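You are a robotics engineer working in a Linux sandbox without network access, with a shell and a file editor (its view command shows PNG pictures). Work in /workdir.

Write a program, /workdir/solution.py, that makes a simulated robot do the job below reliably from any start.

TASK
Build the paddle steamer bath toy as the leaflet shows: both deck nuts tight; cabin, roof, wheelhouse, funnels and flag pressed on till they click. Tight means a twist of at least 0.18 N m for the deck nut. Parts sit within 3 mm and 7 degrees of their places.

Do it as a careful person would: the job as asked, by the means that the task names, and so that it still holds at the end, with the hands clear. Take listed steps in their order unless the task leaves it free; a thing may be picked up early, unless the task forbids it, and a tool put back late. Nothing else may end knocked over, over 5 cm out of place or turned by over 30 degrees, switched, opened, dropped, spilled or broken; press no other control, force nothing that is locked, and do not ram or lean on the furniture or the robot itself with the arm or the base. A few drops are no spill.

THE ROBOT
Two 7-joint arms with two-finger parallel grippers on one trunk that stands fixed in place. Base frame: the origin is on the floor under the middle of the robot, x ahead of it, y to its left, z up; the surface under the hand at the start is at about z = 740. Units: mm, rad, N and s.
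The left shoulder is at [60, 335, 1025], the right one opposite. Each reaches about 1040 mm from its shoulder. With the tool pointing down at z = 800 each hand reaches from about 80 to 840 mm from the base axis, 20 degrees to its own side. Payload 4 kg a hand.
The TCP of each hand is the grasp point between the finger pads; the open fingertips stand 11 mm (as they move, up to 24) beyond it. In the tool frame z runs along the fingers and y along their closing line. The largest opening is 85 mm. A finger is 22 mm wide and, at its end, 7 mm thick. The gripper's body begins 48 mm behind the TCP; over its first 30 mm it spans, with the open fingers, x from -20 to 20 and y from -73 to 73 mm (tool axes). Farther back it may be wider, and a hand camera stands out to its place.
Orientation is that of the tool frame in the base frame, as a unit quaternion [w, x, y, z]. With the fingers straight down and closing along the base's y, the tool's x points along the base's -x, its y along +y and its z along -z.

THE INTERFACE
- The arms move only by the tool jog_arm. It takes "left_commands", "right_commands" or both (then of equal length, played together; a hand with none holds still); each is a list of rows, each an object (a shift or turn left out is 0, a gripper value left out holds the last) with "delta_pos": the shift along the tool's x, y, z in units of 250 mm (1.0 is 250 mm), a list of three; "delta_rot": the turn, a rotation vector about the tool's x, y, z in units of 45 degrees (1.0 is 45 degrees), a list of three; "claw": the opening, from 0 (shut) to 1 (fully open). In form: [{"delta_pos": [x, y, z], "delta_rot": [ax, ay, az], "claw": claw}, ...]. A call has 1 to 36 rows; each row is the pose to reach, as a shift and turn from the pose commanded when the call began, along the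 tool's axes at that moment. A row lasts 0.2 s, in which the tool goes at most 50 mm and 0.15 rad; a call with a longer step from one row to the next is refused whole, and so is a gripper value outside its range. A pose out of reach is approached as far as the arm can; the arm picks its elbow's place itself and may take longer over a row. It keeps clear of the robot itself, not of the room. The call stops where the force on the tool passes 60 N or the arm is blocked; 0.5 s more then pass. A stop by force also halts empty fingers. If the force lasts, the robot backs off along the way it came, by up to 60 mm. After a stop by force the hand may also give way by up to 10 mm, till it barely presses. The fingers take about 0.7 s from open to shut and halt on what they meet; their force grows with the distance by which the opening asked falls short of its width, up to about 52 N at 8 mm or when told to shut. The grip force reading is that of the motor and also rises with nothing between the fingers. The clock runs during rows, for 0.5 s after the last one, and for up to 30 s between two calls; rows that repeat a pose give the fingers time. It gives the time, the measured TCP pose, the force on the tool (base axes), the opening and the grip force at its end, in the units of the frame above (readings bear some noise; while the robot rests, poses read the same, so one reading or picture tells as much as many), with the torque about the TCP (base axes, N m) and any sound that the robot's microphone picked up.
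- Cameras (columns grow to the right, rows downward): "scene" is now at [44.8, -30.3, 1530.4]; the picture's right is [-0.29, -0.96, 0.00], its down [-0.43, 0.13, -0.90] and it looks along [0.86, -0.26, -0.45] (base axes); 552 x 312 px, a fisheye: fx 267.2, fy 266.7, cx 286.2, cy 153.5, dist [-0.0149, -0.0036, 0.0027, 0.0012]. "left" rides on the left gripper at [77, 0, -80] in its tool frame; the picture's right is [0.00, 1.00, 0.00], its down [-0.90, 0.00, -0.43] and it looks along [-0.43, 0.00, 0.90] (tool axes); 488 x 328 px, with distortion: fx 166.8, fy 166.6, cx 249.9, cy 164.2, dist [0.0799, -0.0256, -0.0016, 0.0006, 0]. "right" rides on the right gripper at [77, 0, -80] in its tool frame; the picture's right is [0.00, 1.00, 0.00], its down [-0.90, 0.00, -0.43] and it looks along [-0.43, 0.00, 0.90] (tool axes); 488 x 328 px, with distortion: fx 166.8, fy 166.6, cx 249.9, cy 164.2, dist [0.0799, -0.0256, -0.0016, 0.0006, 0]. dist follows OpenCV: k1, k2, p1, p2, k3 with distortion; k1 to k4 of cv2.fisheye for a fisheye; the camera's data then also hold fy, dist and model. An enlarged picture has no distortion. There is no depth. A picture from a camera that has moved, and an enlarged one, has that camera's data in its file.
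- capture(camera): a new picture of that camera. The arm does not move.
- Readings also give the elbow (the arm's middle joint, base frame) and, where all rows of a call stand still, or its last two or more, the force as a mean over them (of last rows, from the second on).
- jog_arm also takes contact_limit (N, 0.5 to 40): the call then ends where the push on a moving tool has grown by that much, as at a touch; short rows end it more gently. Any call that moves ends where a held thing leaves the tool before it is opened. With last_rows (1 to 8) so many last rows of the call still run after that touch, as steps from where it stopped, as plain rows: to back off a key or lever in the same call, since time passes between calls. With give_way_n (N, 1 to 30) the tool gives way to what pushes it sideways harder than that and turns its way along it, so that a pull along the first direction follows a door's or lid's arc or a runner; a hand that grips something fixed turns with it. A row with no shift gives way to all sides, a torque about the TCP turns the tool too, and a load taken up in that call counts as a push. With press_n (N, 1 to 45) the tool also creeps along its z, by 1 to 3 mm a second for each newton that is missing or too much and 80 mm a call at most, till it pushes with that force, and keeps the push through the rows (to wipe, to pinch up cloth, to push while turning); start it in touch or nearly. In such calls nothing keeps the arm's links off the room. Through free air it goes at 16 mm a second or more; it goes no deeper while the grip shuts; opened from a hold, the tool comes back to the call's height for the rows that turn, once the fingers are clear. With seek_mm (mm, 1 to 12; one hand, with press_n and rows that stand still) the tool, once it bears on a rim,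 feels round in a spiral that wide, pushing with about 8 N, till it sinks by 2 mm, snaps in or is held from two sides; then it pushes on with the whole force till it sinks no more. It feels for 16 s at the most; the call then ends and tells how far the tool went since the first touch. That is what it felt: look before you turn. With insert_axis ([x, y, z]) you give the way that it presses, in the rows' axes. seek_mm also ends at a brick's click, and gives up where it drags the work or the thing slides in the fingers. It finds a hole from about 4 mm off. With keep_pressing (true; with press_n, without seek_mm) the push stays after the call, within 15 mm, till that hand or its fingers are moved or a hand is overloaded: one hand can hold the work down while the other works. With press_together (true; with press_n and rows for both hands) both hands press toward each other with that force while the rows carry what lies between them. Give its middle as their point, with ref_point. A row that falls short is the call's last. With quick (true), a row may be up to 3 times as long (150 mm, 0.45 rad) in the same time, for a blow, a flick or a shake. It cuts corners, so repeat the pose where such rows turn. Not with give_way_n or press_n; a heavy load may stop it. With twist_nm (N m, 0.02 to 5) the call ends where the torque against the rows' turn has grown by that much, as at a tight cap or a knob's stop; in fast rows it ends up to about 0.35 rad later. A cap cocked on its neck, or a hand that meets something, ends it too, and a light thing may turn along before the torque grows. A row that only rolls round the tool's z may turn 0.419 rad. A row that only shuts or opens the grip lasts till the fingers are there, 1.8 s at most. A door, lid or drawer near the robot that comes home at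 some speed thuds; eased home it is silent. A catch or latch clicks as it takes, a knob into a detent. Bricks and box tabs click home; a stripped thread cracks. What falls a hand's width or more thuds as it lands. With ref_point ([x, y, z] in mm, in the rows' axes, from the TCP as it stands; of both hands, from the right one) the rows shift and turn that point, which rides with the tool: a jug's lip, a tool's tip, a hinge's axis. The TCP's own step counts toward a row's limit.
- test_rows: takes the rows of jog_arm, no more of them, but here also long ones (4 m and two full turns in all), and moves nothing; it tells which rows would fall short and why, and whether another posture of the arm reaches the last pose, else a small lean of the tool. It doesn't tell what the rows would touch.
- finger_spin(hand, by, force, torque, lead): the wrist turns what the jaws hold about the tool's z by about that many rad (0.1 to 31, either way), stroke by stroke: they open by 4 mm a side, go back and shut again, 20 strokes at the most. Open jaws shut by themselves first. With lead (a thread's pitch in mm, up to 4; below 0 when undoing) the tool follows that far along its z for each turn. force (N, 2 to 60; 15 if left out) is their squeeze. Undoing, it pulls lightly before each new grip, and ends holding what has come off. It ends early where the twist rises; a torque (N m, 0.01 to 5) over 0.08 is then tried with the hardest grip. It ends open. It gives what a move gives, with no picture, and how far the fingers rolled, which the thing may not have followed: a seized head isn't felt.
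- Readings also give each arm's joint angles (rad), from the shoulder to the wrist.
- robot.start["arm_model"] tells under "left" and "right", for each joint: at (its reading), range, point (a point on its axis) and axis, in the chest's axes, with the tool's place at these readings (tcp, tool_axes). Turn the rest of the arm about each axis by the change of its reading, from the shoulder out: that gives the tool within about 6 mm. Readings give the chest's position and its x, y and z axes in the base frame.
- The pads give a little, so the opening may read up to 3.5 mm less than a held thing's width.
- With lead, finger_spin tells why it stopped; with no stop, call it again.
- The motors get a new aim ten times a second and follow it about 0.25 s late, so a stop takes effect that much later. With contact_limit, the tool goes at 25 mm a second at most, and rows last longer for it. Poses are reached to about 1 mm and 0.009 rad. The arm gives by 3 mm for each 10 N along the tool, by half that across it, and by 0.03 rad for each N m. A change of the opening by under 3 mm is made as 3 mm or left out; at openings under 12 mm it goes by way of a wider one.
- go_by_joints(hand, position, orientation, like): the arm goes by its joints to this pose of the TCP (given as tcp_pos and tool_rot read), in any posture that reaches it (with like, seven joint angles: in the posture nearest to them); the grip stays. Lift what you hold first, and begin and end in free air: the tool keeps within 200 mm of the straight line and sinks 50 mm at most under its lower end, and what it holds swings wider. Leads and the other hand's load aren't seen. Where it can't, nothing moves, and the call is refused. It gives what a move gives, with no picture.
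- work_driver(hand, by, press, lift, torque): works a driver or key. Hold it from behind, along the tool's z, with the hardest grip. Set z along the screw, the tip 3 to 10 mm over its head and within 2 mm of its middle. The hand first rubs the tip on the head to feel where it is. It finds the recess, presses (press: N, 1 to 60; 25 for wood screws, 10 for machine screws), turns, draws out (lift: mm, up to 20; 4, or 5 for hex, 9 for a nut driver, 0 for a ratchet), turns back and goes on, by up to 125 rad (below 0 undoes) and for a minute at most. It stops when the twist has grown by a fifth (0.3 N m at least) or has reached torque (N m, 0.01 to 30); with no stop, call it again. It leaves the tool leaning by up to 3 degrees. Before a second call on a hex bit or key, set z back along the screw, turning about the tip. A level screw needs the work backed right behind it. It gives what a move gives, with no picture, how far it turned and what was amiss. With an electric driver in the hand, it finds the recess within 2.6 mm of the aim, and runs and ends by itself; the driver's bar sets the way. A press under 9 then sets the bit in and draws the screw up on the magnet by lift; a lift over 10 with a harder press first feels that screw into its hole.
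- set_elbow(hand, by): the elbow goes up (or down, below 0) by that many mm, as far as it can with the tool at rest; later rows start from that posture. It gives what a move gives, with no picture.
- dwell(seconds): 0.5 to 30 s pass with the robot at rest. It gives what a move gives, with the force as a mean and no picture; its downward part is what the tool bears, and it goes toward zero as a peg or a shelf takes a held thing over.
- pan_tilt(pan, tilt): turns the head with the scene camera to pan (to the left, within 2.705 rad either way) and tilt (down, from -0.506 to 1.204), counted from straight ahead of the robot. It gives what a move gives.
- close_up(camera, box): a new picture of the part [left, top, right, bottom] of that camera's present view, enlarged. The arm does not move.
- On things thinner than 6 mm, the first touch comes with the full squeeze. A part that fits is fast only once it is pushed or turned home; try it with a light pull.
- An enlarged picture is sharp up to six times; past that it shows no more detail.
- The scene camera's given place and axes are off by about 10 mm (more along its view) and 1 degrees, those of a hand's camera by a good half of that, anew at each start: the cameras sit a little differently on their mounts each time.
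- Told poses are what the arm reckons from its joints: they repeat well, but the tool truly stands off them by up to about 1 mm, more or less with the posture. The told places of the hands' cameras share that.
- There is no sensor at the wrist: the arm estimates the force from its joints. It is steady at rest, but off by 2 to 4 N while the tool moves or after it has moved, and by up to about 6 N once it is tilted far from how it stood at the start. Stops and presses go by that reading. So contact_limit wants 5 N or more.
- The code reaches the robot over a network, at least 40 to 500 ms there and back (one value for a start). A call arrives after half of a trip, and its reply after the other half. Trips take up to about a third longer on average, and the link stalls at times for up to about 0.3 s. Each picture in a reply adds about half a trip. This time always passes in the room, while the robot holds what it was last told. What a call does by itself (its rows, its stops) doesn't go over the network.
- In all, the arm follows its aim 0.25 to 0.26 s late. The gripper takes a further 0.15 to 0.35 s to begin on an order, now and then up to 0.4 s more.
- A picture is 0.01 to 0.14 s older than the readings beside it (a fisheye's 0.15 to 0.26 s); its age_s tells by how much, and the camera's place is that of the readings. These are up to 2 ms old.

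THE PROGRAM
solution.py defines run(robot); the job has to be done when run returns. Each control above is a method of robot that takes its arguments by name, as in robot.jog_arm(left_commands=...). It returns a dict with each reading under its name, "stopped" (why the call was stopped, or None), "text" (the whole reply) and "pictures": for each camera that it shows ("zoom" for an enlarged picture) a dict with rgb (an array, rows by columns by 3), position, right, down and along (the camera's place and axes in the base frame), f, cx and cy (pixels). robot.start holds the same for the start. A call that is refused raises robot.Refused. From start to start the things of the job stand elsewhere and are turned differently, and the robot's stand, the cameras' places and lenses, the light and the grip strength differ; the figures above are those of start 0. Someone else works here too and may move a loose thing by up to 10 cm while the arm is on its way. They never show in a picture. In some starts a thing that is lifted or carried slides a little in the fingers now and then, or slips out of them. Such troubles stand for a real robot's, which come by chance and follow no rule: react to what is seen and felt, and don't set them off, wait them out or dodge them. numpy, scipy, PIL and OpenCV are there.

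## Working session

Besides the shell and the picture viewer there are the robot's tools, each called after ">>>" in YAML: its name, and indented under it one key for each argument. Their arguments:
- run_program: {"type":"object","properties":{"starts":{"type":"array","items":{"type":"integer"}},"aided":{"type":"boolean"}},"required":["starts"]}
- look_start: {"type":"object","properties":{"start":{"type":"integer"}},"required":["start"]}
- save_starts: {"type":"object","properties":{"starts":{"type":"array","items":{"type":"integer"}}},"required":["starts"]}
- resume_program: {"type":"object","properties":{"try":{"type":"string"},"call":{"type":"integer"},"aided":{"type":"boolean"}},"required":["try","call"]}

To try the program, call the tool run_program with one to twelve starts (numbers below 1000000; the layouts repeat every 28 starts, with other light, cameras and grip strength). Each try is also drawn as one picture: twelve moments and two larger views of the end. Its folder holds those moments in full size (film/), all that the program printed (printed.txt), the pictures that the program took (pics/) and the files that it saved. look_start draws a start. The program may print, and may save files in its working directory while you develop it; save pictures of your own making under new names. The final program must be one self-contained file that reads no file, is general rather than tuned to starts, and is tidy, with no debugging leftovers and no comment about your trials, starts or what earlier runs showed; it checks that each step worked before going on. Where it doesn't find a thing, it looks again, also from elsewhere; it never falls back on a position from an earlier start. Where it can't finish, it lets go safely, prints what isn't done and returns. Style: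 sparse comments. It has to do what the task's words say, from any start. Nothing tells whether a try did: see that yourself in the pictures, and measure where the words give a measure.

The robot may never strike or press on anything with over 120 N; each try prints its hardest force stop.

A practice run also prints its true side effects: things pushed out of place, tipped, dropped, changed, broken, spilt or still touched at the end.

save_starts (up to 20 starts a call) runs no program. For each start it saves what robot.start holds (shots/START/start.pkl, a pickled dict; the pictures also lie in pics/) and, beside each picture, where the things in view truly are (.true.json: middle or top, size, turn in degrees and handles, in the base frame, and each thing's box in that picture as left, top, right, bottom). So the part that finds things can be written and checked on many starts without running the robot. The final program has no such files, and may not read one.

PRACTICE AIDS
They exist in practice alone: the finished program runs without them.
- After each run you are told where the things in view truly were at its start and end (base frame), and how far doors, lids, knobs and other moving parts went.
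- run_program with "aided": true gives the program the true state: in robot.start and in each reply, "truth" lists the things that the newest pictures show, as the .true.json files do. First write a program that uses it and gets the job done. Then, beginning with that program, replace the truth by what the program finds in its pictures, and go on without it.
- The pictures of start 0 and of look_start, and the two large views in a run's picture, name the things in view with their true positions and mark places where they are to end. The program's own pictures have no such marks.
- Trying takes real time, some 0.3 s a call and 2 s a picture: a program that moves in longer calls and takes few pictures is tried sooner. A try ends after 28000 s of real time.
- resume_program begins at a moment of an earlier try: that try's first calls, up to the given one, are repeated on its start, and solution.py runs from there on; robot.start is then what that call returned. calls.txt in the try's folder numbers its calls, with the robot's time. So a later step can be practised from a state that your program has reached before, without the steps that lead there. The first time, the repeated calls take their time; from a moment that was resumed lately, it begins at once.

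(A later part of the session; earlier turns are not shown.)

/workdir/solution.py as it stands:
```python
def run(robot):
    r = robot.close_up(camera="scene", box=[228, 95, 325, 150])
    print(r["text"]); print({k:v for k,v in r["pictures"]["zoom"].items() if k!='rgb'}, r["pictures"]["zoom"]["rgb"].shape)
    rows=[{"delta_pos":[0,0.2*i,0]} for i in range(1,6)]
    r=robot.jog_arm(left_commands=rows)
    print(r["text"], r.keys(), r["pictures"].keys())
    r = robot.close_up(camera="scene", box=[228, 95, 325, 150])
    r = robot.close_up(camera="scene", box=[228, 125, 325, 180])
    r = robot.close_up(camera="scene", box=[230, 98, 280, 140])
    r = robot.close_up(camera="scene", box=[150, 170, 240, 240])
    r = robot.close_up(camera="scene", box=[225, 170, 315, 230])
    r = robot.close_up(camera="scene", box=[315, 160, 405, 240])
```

View /workdir/runs/004_start1/film.png

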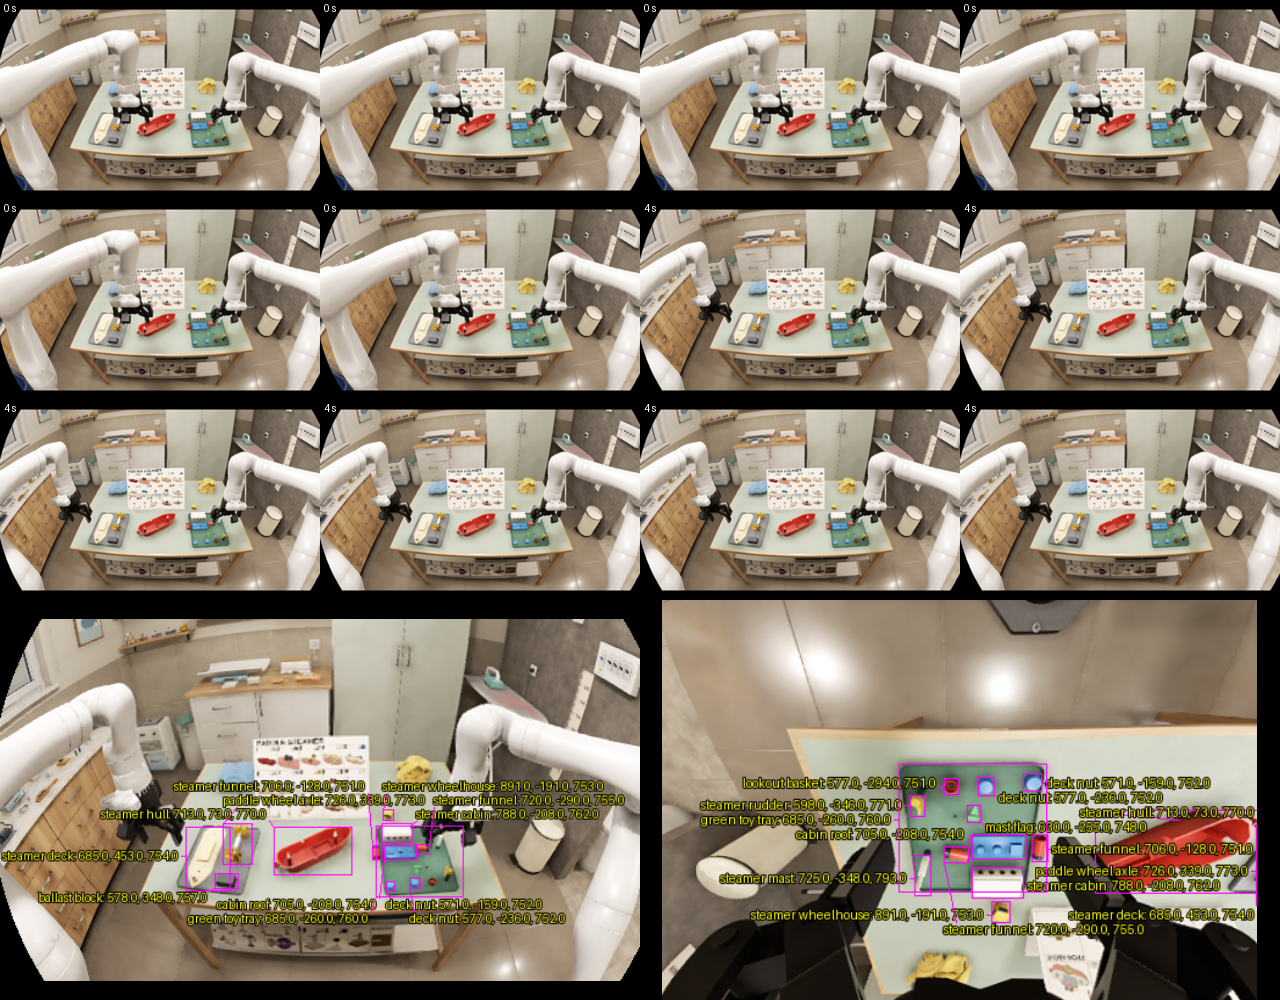

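View /workdir/pics/all0.png

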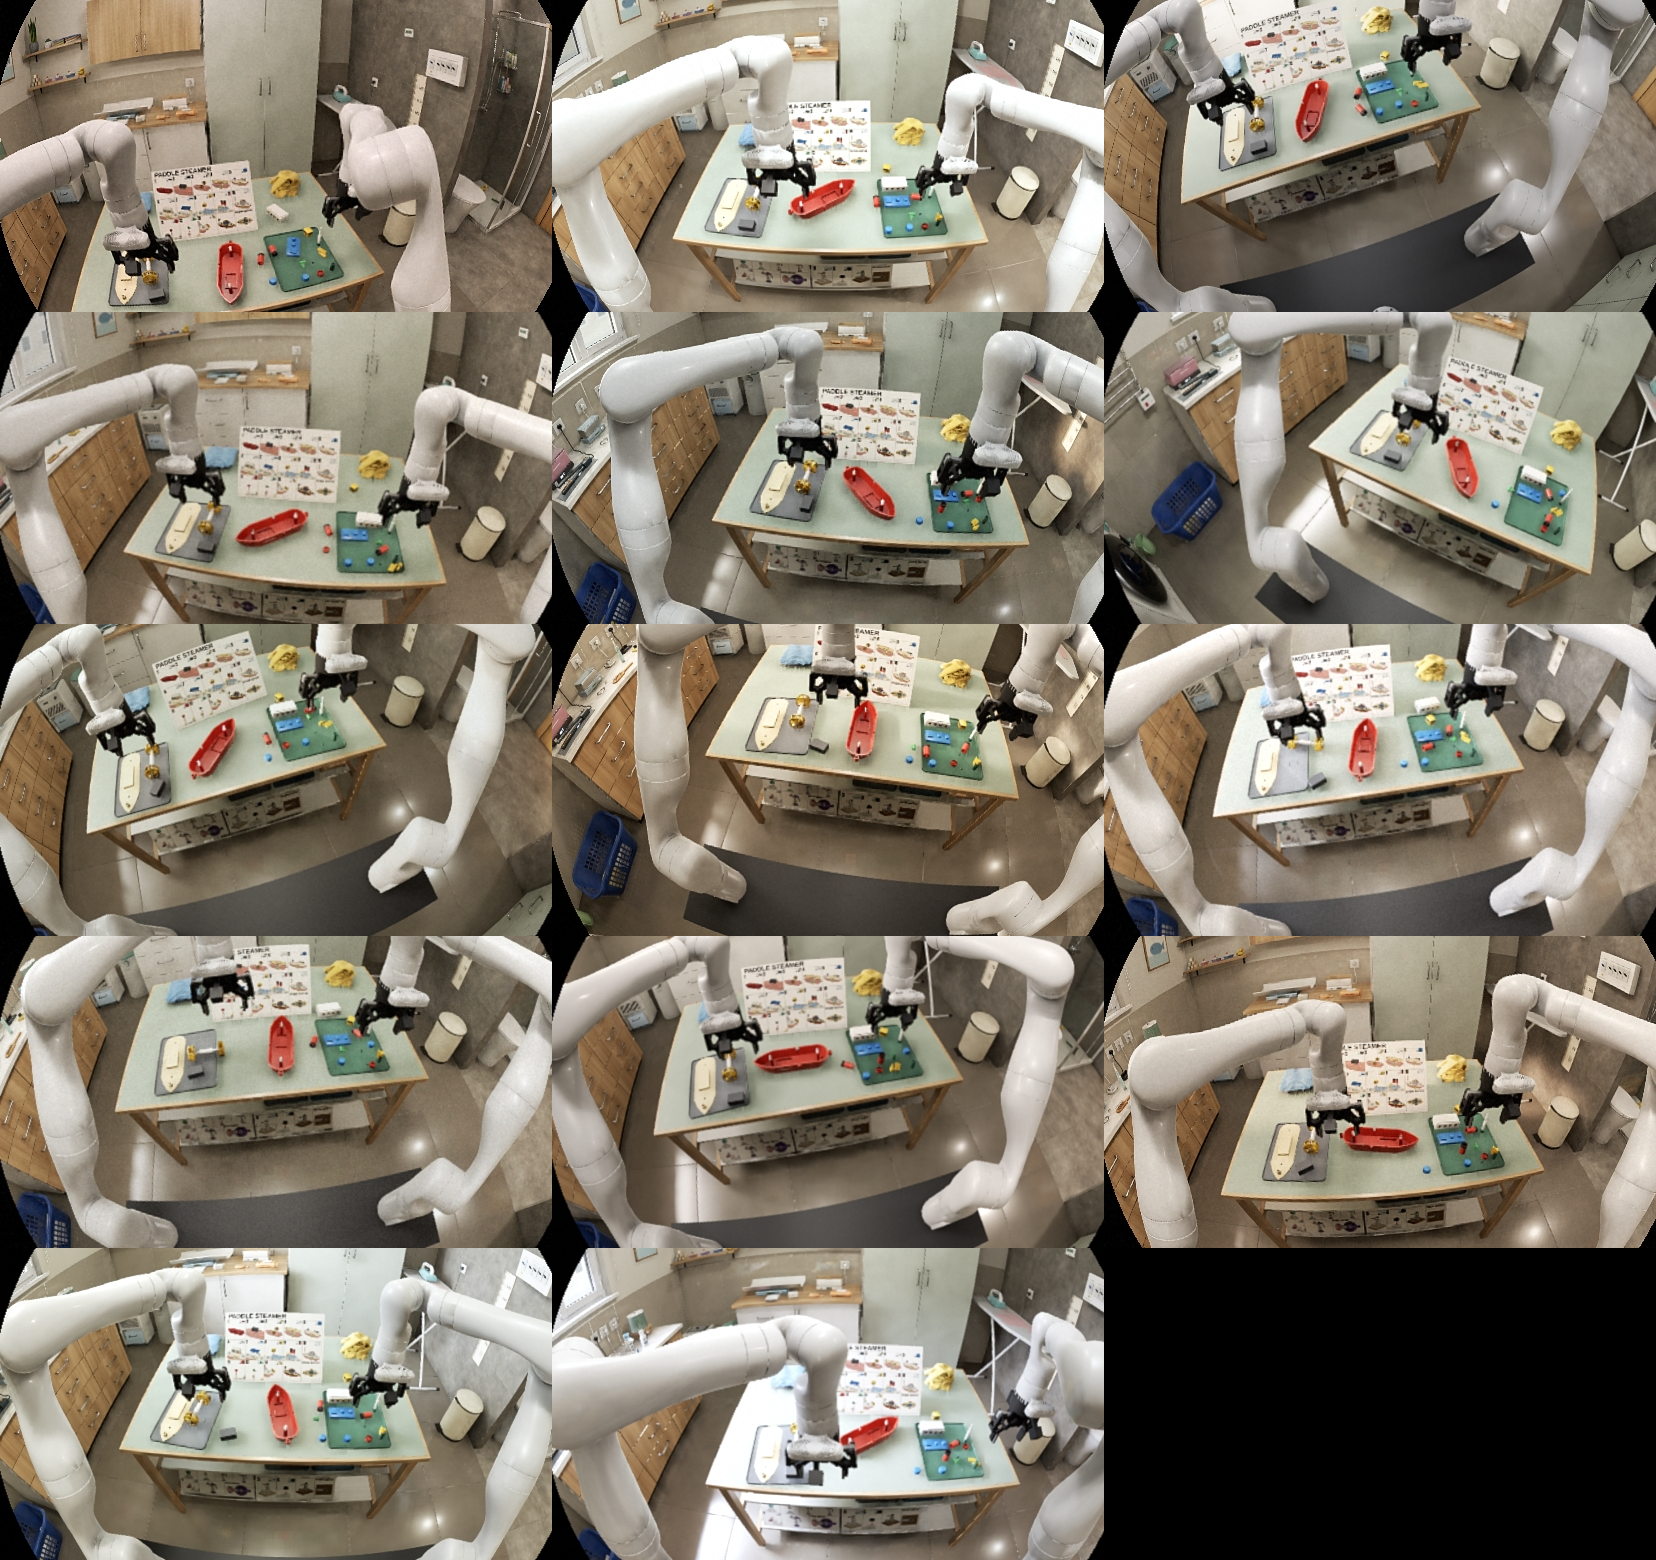

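View /workdir/runs/004_start1/pics/003_zoom.png

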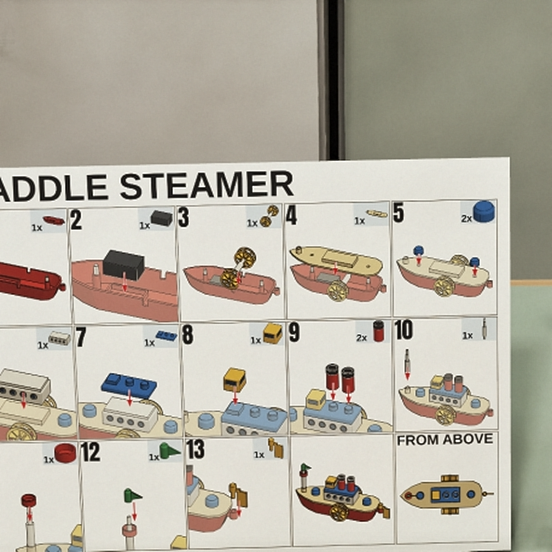

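```bash
cd /workdir; cat > mos.py <<'E'
import sys
from PIL import Image, ImageDraw
# usage: mos.py out cols scale files...
out,cols,scale=sys.argv[1],int(sys.argv[2]),float(sys.argv[3])
ims=[]
for f in sys.argv[4:]:
    im=Image.open(f).convert('RGB'); im=im.resize((int(im.width*scale),int(im.height*scale)),Image.LANCZOS)
    ImageDraw.Draw(im).text((2,2),f.split('/')[-1][:-4],fill=(255,0,255))
    ims.append(im)
w=max(i.width for i in ims);h=max(i.height for i in ims)
M=Image.new('RGB',(w*cols,h*((len(ims)+cols-1)//cols)))
for k,i in enumerate(ims): M.paste(i,(k%cols*w,k//cols*h))
M.save(out)
E
python3 mos.py pics/m.png 2 1.3 runs/004_start1/pics/00[5678]_zoom.png
```

```text
(no output)
```

View /workdir/pics/m.png

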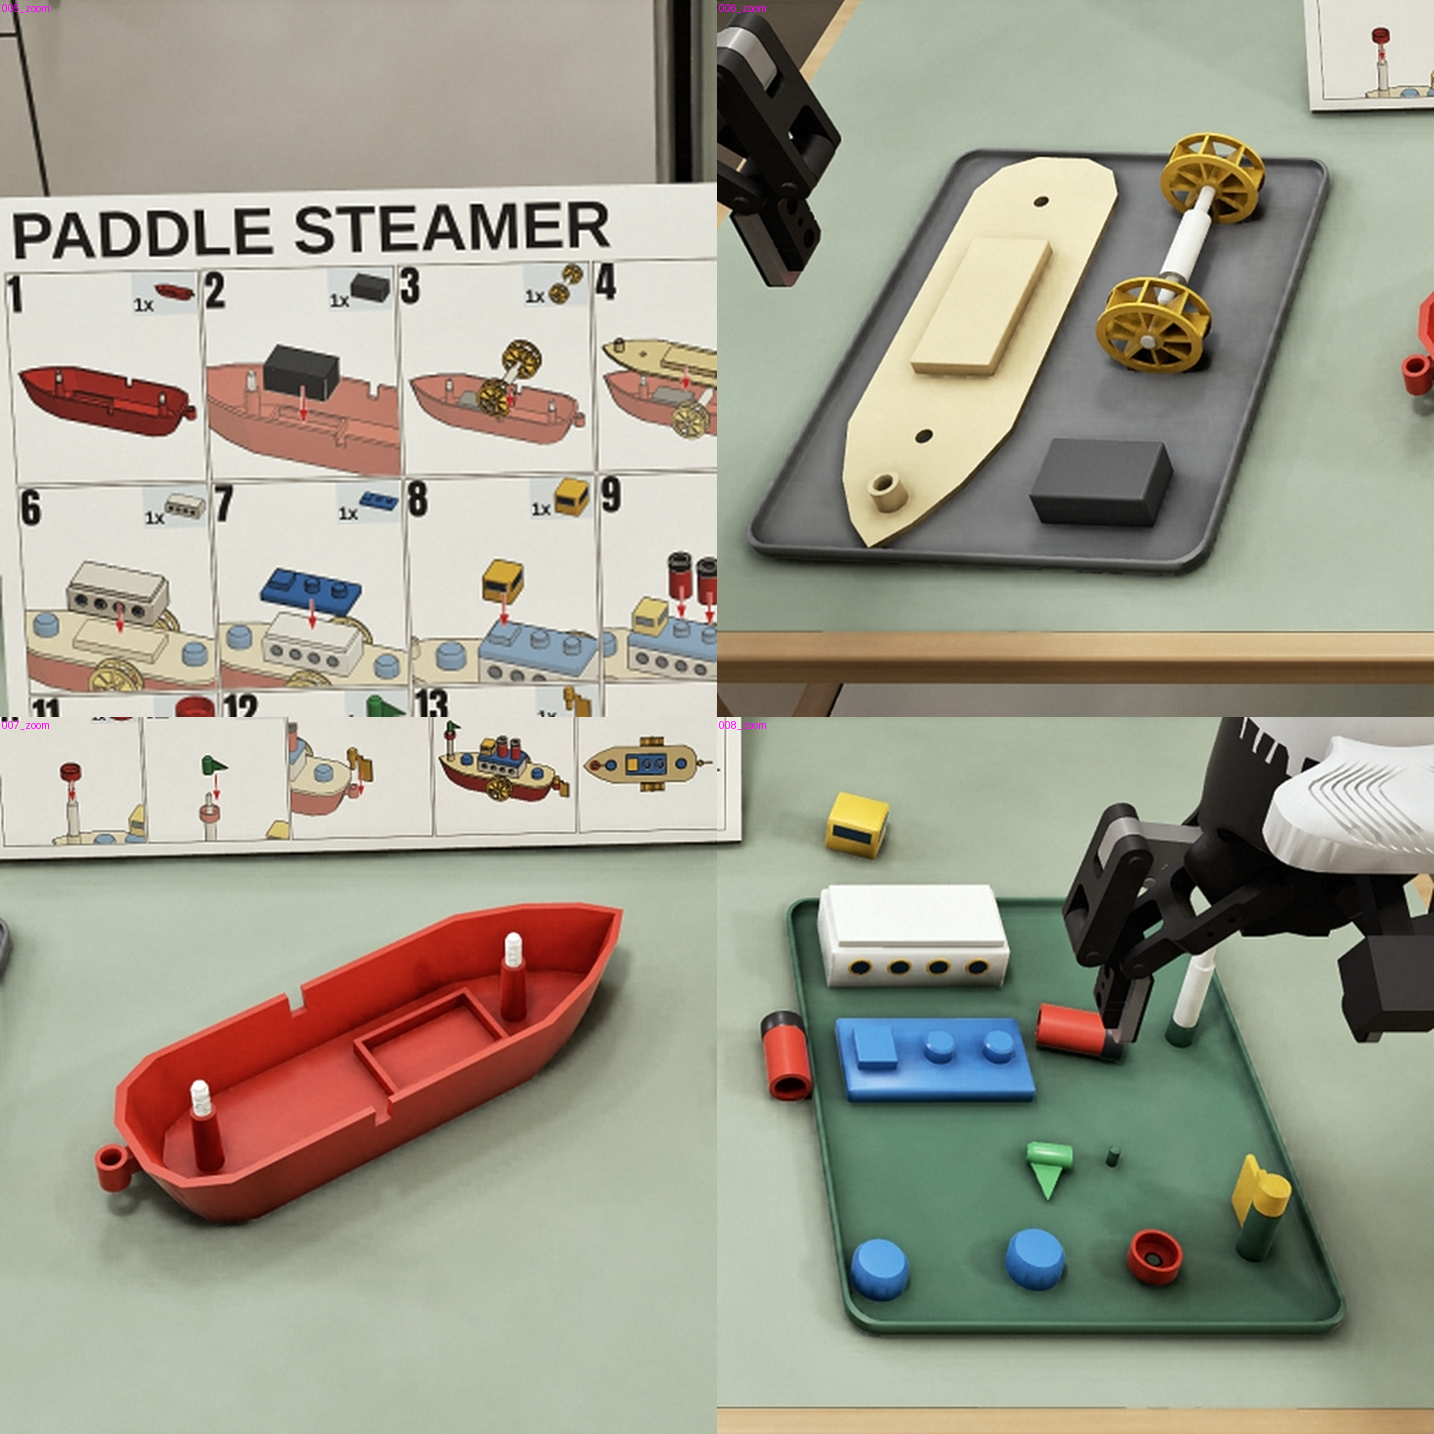

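```bash
mkdir -p /workdir/exp; cd /workdir; cat > exp/base.py <<'E'
import numpy as np, cv2, pickle, time
from scipy.spatial.transform import Rotation as Rot
def Rx(a): return Rot.from_rotvec([a,0,0]).as_matrix()
def Ry(a): return Rot.from_rotvec([0,a,0]).as_matrix()
def Rz(a): return Rot.from_rotvec([0,0,a]).as_matrix()
D=np.radians
DOWN=np.diag([-1.,1,-1])
def T(R=np.eye(3),p=(0,0,0)):
    M=np.eye(4);M[:3,:3]=R;M[:3,3]=p;return M
inv=np.linalg.inv
CAM=T(np.array([[0,1,0],[-0.9018,0,-0.4321],[-0.4321,0,0.9018]]).T,[77,0,-80])
class Bot:
    def __init__(s,robot):
        s.r=robot; s.last=robot.start; s.intr={k:v for k,v in robot.start['pictures'].items()}; s.log=[]
    def pose(s,h):
        q=s.last[h+'_tool_rot']; return T(Rot.from_quat([q[1],q[2],q[3],q[0]]).as_matrix(),s.last[h+'_tcp_pos'])
    def rows(s,h,G,claw=None,step=45,ang=0.14):
        d=inv(s.pose(h))@G; rv=Rot.from_matrix(d[:3,:3]).as_rotvec(); p=d[:3,3]
        n=int(max(1,np.ceil(np.linalg.norm(p)/step),np.ceil(np.linalg.norm(rv)/ang)))
        out=[]
        for i in range(1,n+1):
            r={'delta_pos':list(p*i/n/250),'delta_rot':list(rv*i/n/(np.pi/4))}
            if claw is not None: r['claw']=claw
            out.append(r)
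        return out
    def move(s,h,G,claw=None,step=45,**kw):
        while True:
            rows=s.rows(h,G,claw,step)
            s.last=s.r.jog_arm(**{h+'_commands':rows[:36]},**kw)
            if len(rows)<=36 or s.last['stopped']: break
        d=inv(s.pose(h))@G
        print('move',h,np.round(G[:3,3],1),'err',np.round(s.pose(h)[:3,3]-G[:3,3],2),np.round(np.degrees(Rot.from_matrix(d[:3,:3]).as_rotvec()),2),s.last['stopped'],np.round(s.last[h+'_joint angles'],2),s.last[h+'_wrist_force'])
        return s.last
    def grip(s,h,c):
        s.last=s.r.jog_arm(**{h+'_commands':[{'claw':c}]}); print('grip',s.last[h+'_opening'],s.last[h+'_gripper_force'],s.last['stopped']); return s.last
    def zoom(s,h,pt,z):
        C=s.pose(h)@CAM; v=(inv(C)@np.r_[pt,1])[:3]; K=s.intr[h]
        uv=cv2.projectPoints(v[None],np.zeros(3),np.zeros(3),np.array([[K['f'],0,K['cx']],[0,K['fy'],K['cy']],[0,0,1]]),np.array(K['dist'],float))[0].ravel()
        w=488/z/2
        r=s.r.close_up(camera=h,box=[float(uv[0]-w),float(uv[1]-w),float(uv[0]+w),float(uv[1]+w)])
        p=r['pictures']['zoom']; s.log.append(dict(pic=p,tool=s.pose(h),hand=h,truth=r.get('truth'),opening=s.last[h+'_opening']))
        print('zoom',np.round(uv,1),p['f'],p['cx'],p['cy'],p['rgb'].shape,r['text'][:100])
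        return p
    def view(s,h,pt,R,dist):
        """camera's axis through pt"""
        C=T(R)@CAM
        return s.move(h,T(R,np.array(pt)-C[:3,2]*dist-C[:3,3]))
    def save(s): pickle.dump(s.log,open('log.pkl','wb'))
E
cat exp/base.py > solution.py; cat >> solution.py <<'E'
def run(robot):
    b=Bot(robot)
    b.move('left',T(DOWN,[480,250,1050]))
    R=Ry(D(-30))@DOWN
    b.move('left',T(R,[800,60,1000]))
    robot.capture(camera='left')
    for y0 in (70,130,190):
        for x0 in (130,190,250,310):
            robot.close_up(camera='left',box=[x0-15,y0-15,x0+75,y0+75])
    print(robot.test_rows(left_commands=[{'delta_pos':[0,0,2]}]))
    print(robot.test_rows(left_commands=[{'delta_rot':[0,0,4]}]))
    print(robot.test_rows(left_commands=[{'delta_rot':[0,0,-1]}]))
    b.save()
E
```

```text
(no output)
```

>>> run_program:
  starts: [1]
  aided: true

```text
start 1: the program ran to its end; ended at 6 s after 18 calls; force stops 0; side effects: none; picture: runs/005_start1/film.png
truly, at the start (base frame, mm): steamer hull middle [713.0, 73.0, 770.0], turned 123.0 degrees; ballast block middle [578.0, 348.0, 757.0], turned -93.0 degrees; paddle wheel axle middle [726.0, 339.0, 773.0], turned -93.0 degrees; steamer deck middle [685.0, 453.0, 754.0], turned -3.0 degrees; steamer mast middle [725.0, -348.0, 793.0], turned -90.0 degrees; lookout basket middle [577.0, -294.0, 751.0], turned -90.0 degrees; steamer rudder middle [598.0, -346.0, 771.0], turned 0.0 degrees; deck nut middle [571.0, -159.0, 752.0], turned 6.0 degrees; deck nut middle [577.0, -236.0, 752.0], turned -90.0 degrees; steamer cabin middle [788.0, -208.0, 762.0], turned -90.0 degrees; cabin roof middle [705.0, -208.0, 754.0], turned -90.0 degrees; steamer wheelhouse middle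 [891.0, -191.0, 753.0], turned -22.0 degrees; steamer funnel middle [720.0, -290.0, 755.0], turned -14.0 degrees; steamer funnel middle [706.0, -128.0, 751.0], turned 90.0 degrees; mast flag middle [630.0, -255.0, 748.0], turned 171.0 degrees; green toy tray middle [685.0, -260.0, 760.0], turned -90.0 degrees
truly, at the end (base frame, mm): steamer hull middle [713.0, 73.0, 770.0], turned 123.0 degrees; ballast block middle [578.0, 348.0, 757.0], turned -93.0 degrees; paddle wheel axle middle [726.0, 339.0, 773.0], turned -93.0 degrees; steamer deck middle [685.0, 453.0, 754.0], turned -3.0 degrees; steamer mast middle [725.0, -348.0, 793.0], turned -90.0 degrees; lookout basket middle [577.0, -294.0, 751.0], turned -90.0 degrees; steamer rudder middle [598.0, -346.0, 771.0], turned 0.0 degrees; deck nut middle [571.0, -159.0, 752.0], turned 6.0 degrees; deck nut middle [577.0, -236.0, 752.0], turned -90.0 degrees; steamer cabin middle [788.0, -208.0, 762.0], turned -90.0 degrees; cabin roof middle [705.0, -208.0, 754.0], turned -90.0 degrees; steamer wheelhouse middle [891.0, -191.0, 753.0], turned -22.0 degrees; steamer funnel middle [720.0, -290.0, 755.0], turned -14.0 degrees; steamer funnel middle [706.0, -128.0, 751.0], turned 90.0 degrees; mast flag middle [630.0, -255.0, 748.0], turned 171.0 degrees; paddle steamer leaflet middle [975.0, 94.0, 873.0], turned -88.0 degrees
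93.0, 265.0], 'yaw': -88.0, 'tilt': 0, 'foot_top_z': [740.0, 1005.0]}], 'pictures': {}}
{'stopped': None, 'text': 'every row is in reach', 'every row is in reach': '', 'truth': [{'name': 'steamer hull', 'centre': [713.0, 73.0, 770.0], 'size': [296.0, 90.0, 60.0], 'yaw': 123.0, 'tilt': 0, 'foot_top_z': [740.0, 800.0]}, {'name': 'ballast block', 'centre': [578.0, 348.0, 757.0], 'size': [60.0, 36.0, 26.0], 'yaw': -93.0, 'tilt': 0, 'foot_top_z': [744.0, 770.0]}, {'name': 'paddle wheel axle', 'centre': [726.0, 339.0, 773.0], 'size': [58.0, 138.0, 57.0], 'yaw': -93.0, 'tilt': 0, 'foot_top_z': [744.0, 801.0]}, {'name': 'steamer deck', 'centre': [685.0, 453.0, 754.0], 'size': [280.0, 90.0, 20.0], 'yaw': -3.0, 'tilt': 0, 'foot_top_z': [744.0, 764.0]}, {'name': 'steamer mast', 'centre': [725.0, -348.0, 793.0], 'size': [12.0, 12.0, 98.0], 'yaw': -90.0, 'tilt': 0, 'foot_top_z': [744.0, 842.0]}, {'name': 'lookout basket', 'centre': [577.0, -294.0, 751.0], 'size': [24.0, 23.0, 14.0], 'yaw': -90.0, 'tilt': 0, 'foot_top_z': [744.0, 758.0]}, {'name': 'steamer rudder', 'centre': [598.0, -346.0, 771.0], 'size': [37.0, 14.0, 50.0], 'yaw': 0.0, 'tilt': 2, 'foot_top_z': [745.0, 796.0]}, {'name': 'deck nut', 'centre': [571.0, -159.0, 752.0], 'size': [27.0, 26.0, 17.0], 'yaw': 6.0, 'tilt': 0, 'foot_top_z': [744.0, 761.0]}, {'name': 'deck nut', 'centre': [577.0, -236.0, 752.0], 'size': [27.0, 26.0, 17.0], 'yaw': -90.0, 'tilt': 0, 'foot_top_z': [744.0, 761.0]}, {'name': 'steamer cabin', 'centre': [788.0, -208.0, 762.0], 'size': [100.0, 52.0, 36.0], 'yaw': -90.0, 'tilt': 0, 'foot_top_z': [744.0, 780.0]}, {'name': 'cabin roof', 'centre': [705.0, -208.0, 754.0], 'size': [100.0, 52.0, 21.0], 'yaw': -90.0, 'tilt': 0, 'foot_top_z': [744.0, 765.0]}, {'name': 'steamer wheelhouse', 'centre': [891.0, -191.0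, 753.0], 'size': [28.0, 32.0, 26.0], 'yaw': -22.0, 'tilt': 0, 'foot_top_z': [740.0, 766.0]}, {'name': 'steamer funnel', 'centre': [720.0, -290.0, 755.0], 'size': [24.0, 22.0, 44.0], 'yaw': -14.0, 'tilt': 90, 'foot_top_z': [744.0, 766.0]}, {'name': 'steamer funnel', 'centre': [706.0, -128.0, 751.0], 'size': [24.0, 22.0, 44.0], 'yaw': 90.0, 'tilt': 90, 'foot_top_z': [740.0, 762.0]}, {'name': 'mast flag', 'centre': [630.0, -255.0, 748.0], 'size': [32.0, 12.0, 22.0], 'yaw': 171.0, 'tilt': 90, 'foot_top_z': [739.0, 757.0]}, {'name': 'paddle steamer leaflet', 'centre': [975.0, 94.0, 873.0], 'size': [420.0, 193.0, 265.0], 'yaw': -88.0, 'tilt': 0, 'foot_top_z': [740.0, 1005.0]}], 'pictures': {}}
```

```bash
cd /workdir; cut -c1-600 runs/005_start1/printed.txt; ls runs/005_start1/pics | tr '\n' ' '; cat runs/005_start1/pics/004_zoom.json; cat runs/005_start1/pics/003_left.json; python3 mos.py pics/m.png 4 0.8 runs/005_start1/pics/0*_zoom.png
```

```text
move left [ 480.  250. 1050.] err [-0.4 -0.3 -0.3] [-0.23  0.    0.  ] None [-0.14  0.33 -0.45  1.49  0.14  1.36  2.82] [-1.3, -0.3, 1.7]
move left [ 800.   60. 1000.] err [ 0.3 -0.2 -0.7] [ 0.05  0.02 -0.25] None [ 0.34  0.93 -0.3   0.71  0.53  1.09  2.54] [2.0, 2.0, 1.2]
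{'stopped': None, 'text': 'left hand would fall short: row 1 (row 1: joint 4 at its end (1 is at the shoulder); short by 307.0 mm and 0.0 rad; no clear posture reaches the last pose from here)', 'left hand would fall short': 'row 1 (row 1: joint 4 at its end (1 is at the shoulder); short by 307.0 mm and 0.0 rad; no clear posture reaches the last pose from here)', 'truth': [{'name': 'steamer hull', 'centre': [713.0, 73.0, 770.0], 'size': [296.0, 90.0, 60.0], 'yaw': 123.0, 'tilt': 0, 'foot_top_z': [740.0, 800.0]}, {'name': 'ballast block', 'centre': [578.0, 348.0, 757.0], 'size': [60.0, 36.0, 26
{'stopped': None, 'text': 'left hand would fall short: row 1 (row 1: joint 7 at its end (1 is at the shoulder); short by 1.0 mm and 2.409 rad; another posture of the arm reaches the last pose)', 'left hand would fall short': 'row 1 (row 1: joint 7 at its end (1 is at the shoulder); short by 1.0 mm and 2.409 rad; another posture of the arm reaches the last pose)', 'truth': [{'name': 'steamer hull', 'centre': [713.0, 73.0, 770.0], 'size': [296.0, 90.0, 60.0], 'yaw': 123.0, 'tilt': 0, 'foot_top_z': [740.0, 800.0]}, {'name': 'ballast block', 'centre': [578.0, 348.0, 757.0], 'size': [60.0, 36.0, 26
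{'stopped': None, 'text': 'every row is in reach', 'every row is in reach': '', 'truth': [{'name': 'steamer hull', 'centre': [713.0, 73.0, 770.0], 'size': [296.0, 90.0, 60.0], 'yaw': 123.0, 'tilt': 0, 'foot_top_z': [740.0, 800.0]}, {'name': 'ballast block', 'centre': [578.0, 348.0, 757.0], 'size': [60.0, 36.0, 26.0], 'yaw': -93.0, 'tilt': 0, 'foot_top_z': [744.0, 770.0]}, {'name': 'paddle wheel axle', 'centre': [726.0, 339.0, 773.0], 'size': [58.0, 138.0, 57.0], 'yaw': -93.0, 'tilt': 0, 'foot_top_z': [744.0, 801.0]}, {'name': 'steamer deck', 'centre': [685.0, 453.0, 754.0], 'size': [280.0, 90.
000_left.json 000_left.png 000_right.json 000_right.png 000_scene.json 000_scene.png 003_left.json 003_left.png 004_zoom.json 004_zoom.png 005_zoom.json 005_zoom.png 006_zoom.json 006_zoom.png 007_zoom.json 007_zoom.png 008_zoom.json 008_zoom.png 009_zoom.json 009_zoom.png 010_zoom.json 010_zoom.png 011_zoom.json 011_zoom.png 013_zoom.json 013_zoom.png 014_zoom.json 014_zoom.png 015_zoom.json 015_zoom.png 016_zoom.json 016_zoom.png {"position": [694.2, 60.9, 1030.9], "right": [0.0032, 1.0, 0.0024], "down": [0.5661, -0.0037, 0.8244], "along": [0.8244, -0.0012, -0.5661], "f": 625.7, "cx": 569.0, "cy": 396.3, "age_s": 0.118}{"position": [694.3, 60.9, 1031.1], "right": [0.003, 1.0, 0.0025], "down": [0.5658, -0.0037, 0.8246], "along": [0.8246, -0.001, -0.5658], "f": 166.8, "cx": 249.9, "cy": 164.2, "fy": 166.6, "dist": [0.0799, -0.0256, -0.0016, 0.0006, 0], "model": "radial", "age_s": 0.111}
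```

View /workdir/pics/m.png

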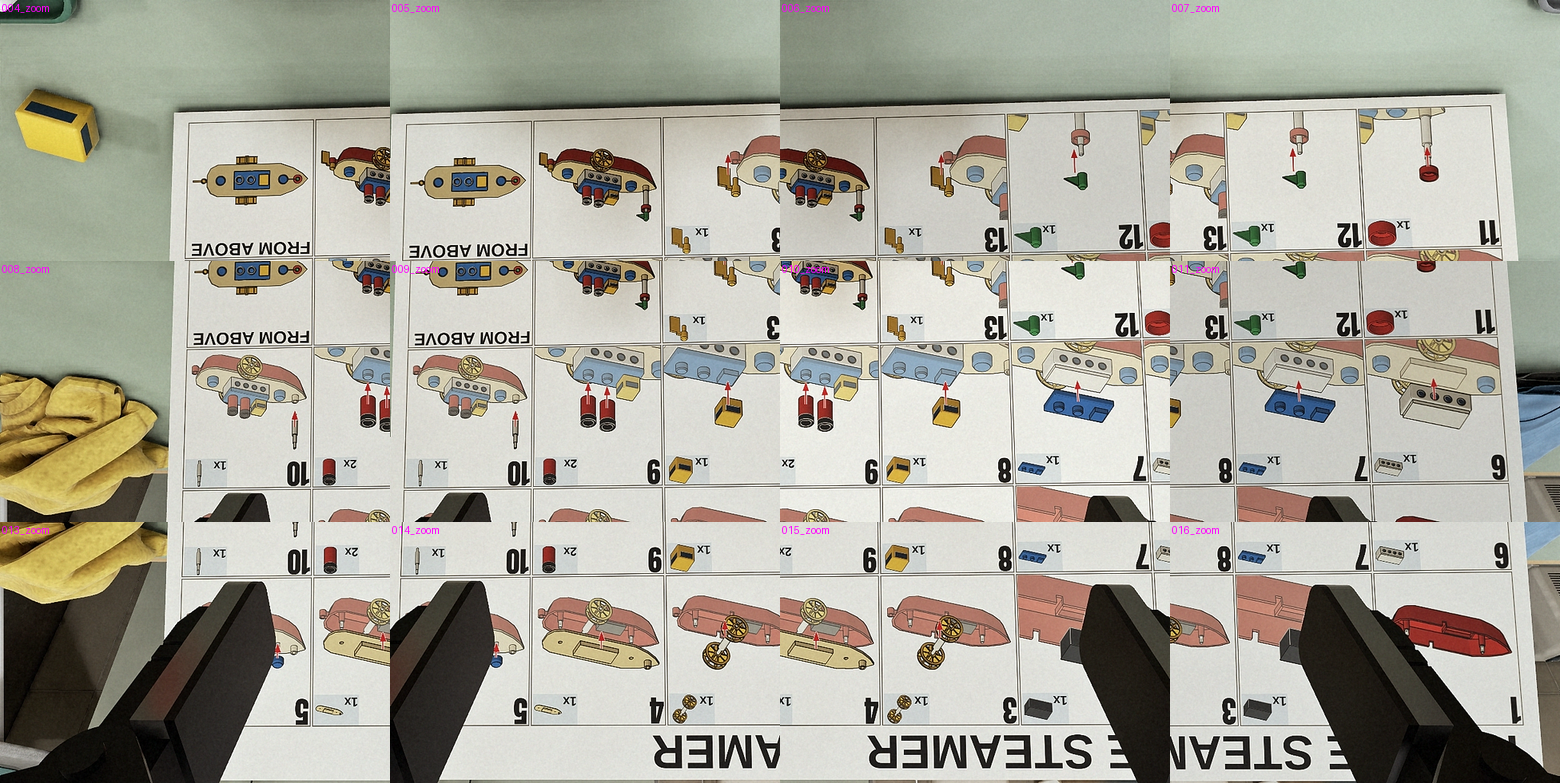

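```bash
cd /workdir; sed -i 's/w=488\/z\/2/w=488\/z\/2; hh=328\/z\/2/; s/float(uv\[1\]-w)/float(uv[1]-hh)/; s/float(uv\[1\]+w)/float(uv[1]+hh)/' exp/base.py; sed -i "s/^        print('zoom'.*$//" exp/base.py
cat exp/base.py > solution.py; cat >> solution.py <<'E'
def run(robot):
    b=Bot(robot)
    t0=time.time()
    P=dict(roof=([705,-308,754],3),funnel=([635,-334,766],6),flag=([650,-390,755],6),rudder=([596,-378,749],6),basket=([591,-313,751],6),nut=([576,-259,752],6),mast=([725,-448,793],3),wh=([781,-395,757],6),cabin=([788,-308,762],3),fun2=([640,-206,751],6))
    for yaw,tilt,pt,d in [(0,0,[660,-340,750],290),(80,10,[660,-340,750],290),(-80,10,[660,-340,750],290),(0,-20,[640,-340,750],290)]:
        R=Rz(D(yaw))@Ry(D(-tilt))@DOWN
        b.view('right',pt,R,d)
        for k,(p,z) in P.items():
            try:
                b.zoom('right',p,z); b.log[-1]['name']=k
            except robot.Refused as e: print(k,e)
    b.save()
    print(time.time()-t0)
E
```

```text
(no output)
```

>>> run_program:
  starts: [10]

```text
start 10: the program ran to its end; ended at 28 s after 44 calls; force stops 0; side effects: none; picture: runs/006_start10/film.png
truly, at the start (base frame, mm): steamer hull middle [702.0, -10.0, 770.0], turned -92.0 degrees; ballast block middle [572.0, 209.0, 757.0], turned 89.0 degrees; paddle wheel axle middle [731.0, 236.0, 773.0], turned -85.0 degrees; steamer deck middle [676.0, 343.0, 754.0], turned 5.0 degrees; steamer mast middle [725.0, -448.0, 793.0], turned -90.0 degrees; lookout basket middle [591.0, -313.0, 751.0], turned 180.0 degrees; steamer rudder middle [596.0, -378.0, 749.0], turned -117.0 degrees; deck nut middle [665.0, -453.0, 752.0], turned -133.0 degrees; deck nut middle [576.0, -259.0, 752.0], turned -108.0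 degrees; steamer cabin middle [788.0, -308.0, 762.0], turned -90.0 degrees; cabin roof middle [705.0, -308.0, 754.0], turned -90.0 degrees; steamer wheelhouse middle [781.0, -395.0, 757.0], turned 147.0 degrees; steamer funnel middle [640.0, -206.0, 751.0], turned 146.0 degrees; steamer funnel middle [635.0, -334.0, 766.0], turned -90.0 degrees; mast flag middle [650.0, -390.0, 755.0], turned 0.0 degrees; green toy tray middle [685.0, -360.0, 760.0], turned -90.0 degrees
truly, at the end (base frame, mm): steamer hull middle [702.0, -10.0, 770.0], turned -92.0 degrees; ballast block middle [572.0, 209.0, 757.0], turned 89.0 degrees; paddle wheel axle middle [731.0, 236.0, 773.0], turned -85.0 degrees; steamer deck middle [676.0, 343.0, 754.0], turned 5.0 degrees; steamer mast middle [725.0, -448.0, 793.0], turned -90.0 degrees; lookout basket middle [591.0, -313.0, 751.0], turned 180.0 degrees; steamer rudder middle [596.0, -378.0, 749.0], turned -117.0 degrees; deck nut middle [665.0, -453.0, 752.0], turned -133.0 degrees; deck nut middle [576.0, -259.0, 752.0], turned -108.0 degrees; steamer cabin middle [788.0, -308.0, 762.0], turned -90.0 degrees; cabin roof middle [705.0, -308.0, 754.0], turned -90.0 degrees; steamer wheelhouse middle [781.0, -395.0, 757.0], turned 147.0 degrees; steamer funnel middle [640.0, -206.0, 751.0], turned 146.0 degrees; steamer funnel middle [635.0, -334.0, 766.0], turned -90.0 degrees; mast flag middle [650.0, -390.0, 755.0], turned 0.0 degrees; green toy tray middle [685.0, -360.0, 760.0], turned -90.0 degrees
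move right [ 611.7 -340.   931.5] err [-0.39 -0.1  -0.32] [ 0.11 -0.11  0.  ] None [-0.47  0.86 -0.96  1.26  0.69  1.36  2.69] [-1.1, -0.2, -1.2]
move right [ 646.3 -417.9  920.4] err [-19.87  42.49   5.52] [ -4.05  -4.72 -44.37] None [-0.57  1.46 -2.07  1.25  1.6   2.    3.06] [-1.4, -0.5, -0.8]
move right [ 646.3 -262.1  920.4] err [ 0.13 -0.49  1.12] [-0.32 -0.01 -0.2 ] None [-0.26  1.18 -1.47  1.1   1.32  1.78  0.93] [-2.1, -0.6, -1.0]
move right [ 656.7 -340.   937.1] err [-0.99  0.8  -1.3 ] [-0.06  0.66  0.34] None [-0.08  1.2  -0.63  0.28  0.56  2.05  3.06] [-1.2, -1.0, -0.5]
44.36351251602173
```

```bash
cd /workdir; ls runs; ls runs/006*
```

```text
002_start1
004_start1
005_start1
006_start10
calls.txt
film
film.png
log.pkl
pics
printed.txt
solution.py
```

```bash
cd /workdir; cat > showlog.py <<'E'
import sys,pickle,numpy as np
from PIL import Image, ImageDraw
L=pickle.load(open(sys.argv[1]+'/log.pkl','rb')); names=sys.argv[3:]; cols=int(sys.argv[2])
sel=[(i,e) for n in names for i,e in enumerate(L) if e.get('name')==n] if names else list(enumerate(L))
M=Image.new('RGB',(488*cols,328*((len(sel)+cols-1)//cols)))
for k,(i,e) in enumerate(sel):
    im=Image.fromarray(e['pic']['rgb'][::-1,::-1]); ImageDraw.Draw(im).text((2,2),f"{i} {e.get('name')}",fill=(255,0,255))
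    M.paste(im,(k%cols*488,k//cols*328))
M.save('pics/m.png')
E
python3 showlog.py runs/006_start10 4 funnel flag rudder basket nut; cp pics/m.png pics/m1.png;  python3 showlog.py runs/006_start10 4 mast wh cabin roof fun2
```

```text
(no output)
```

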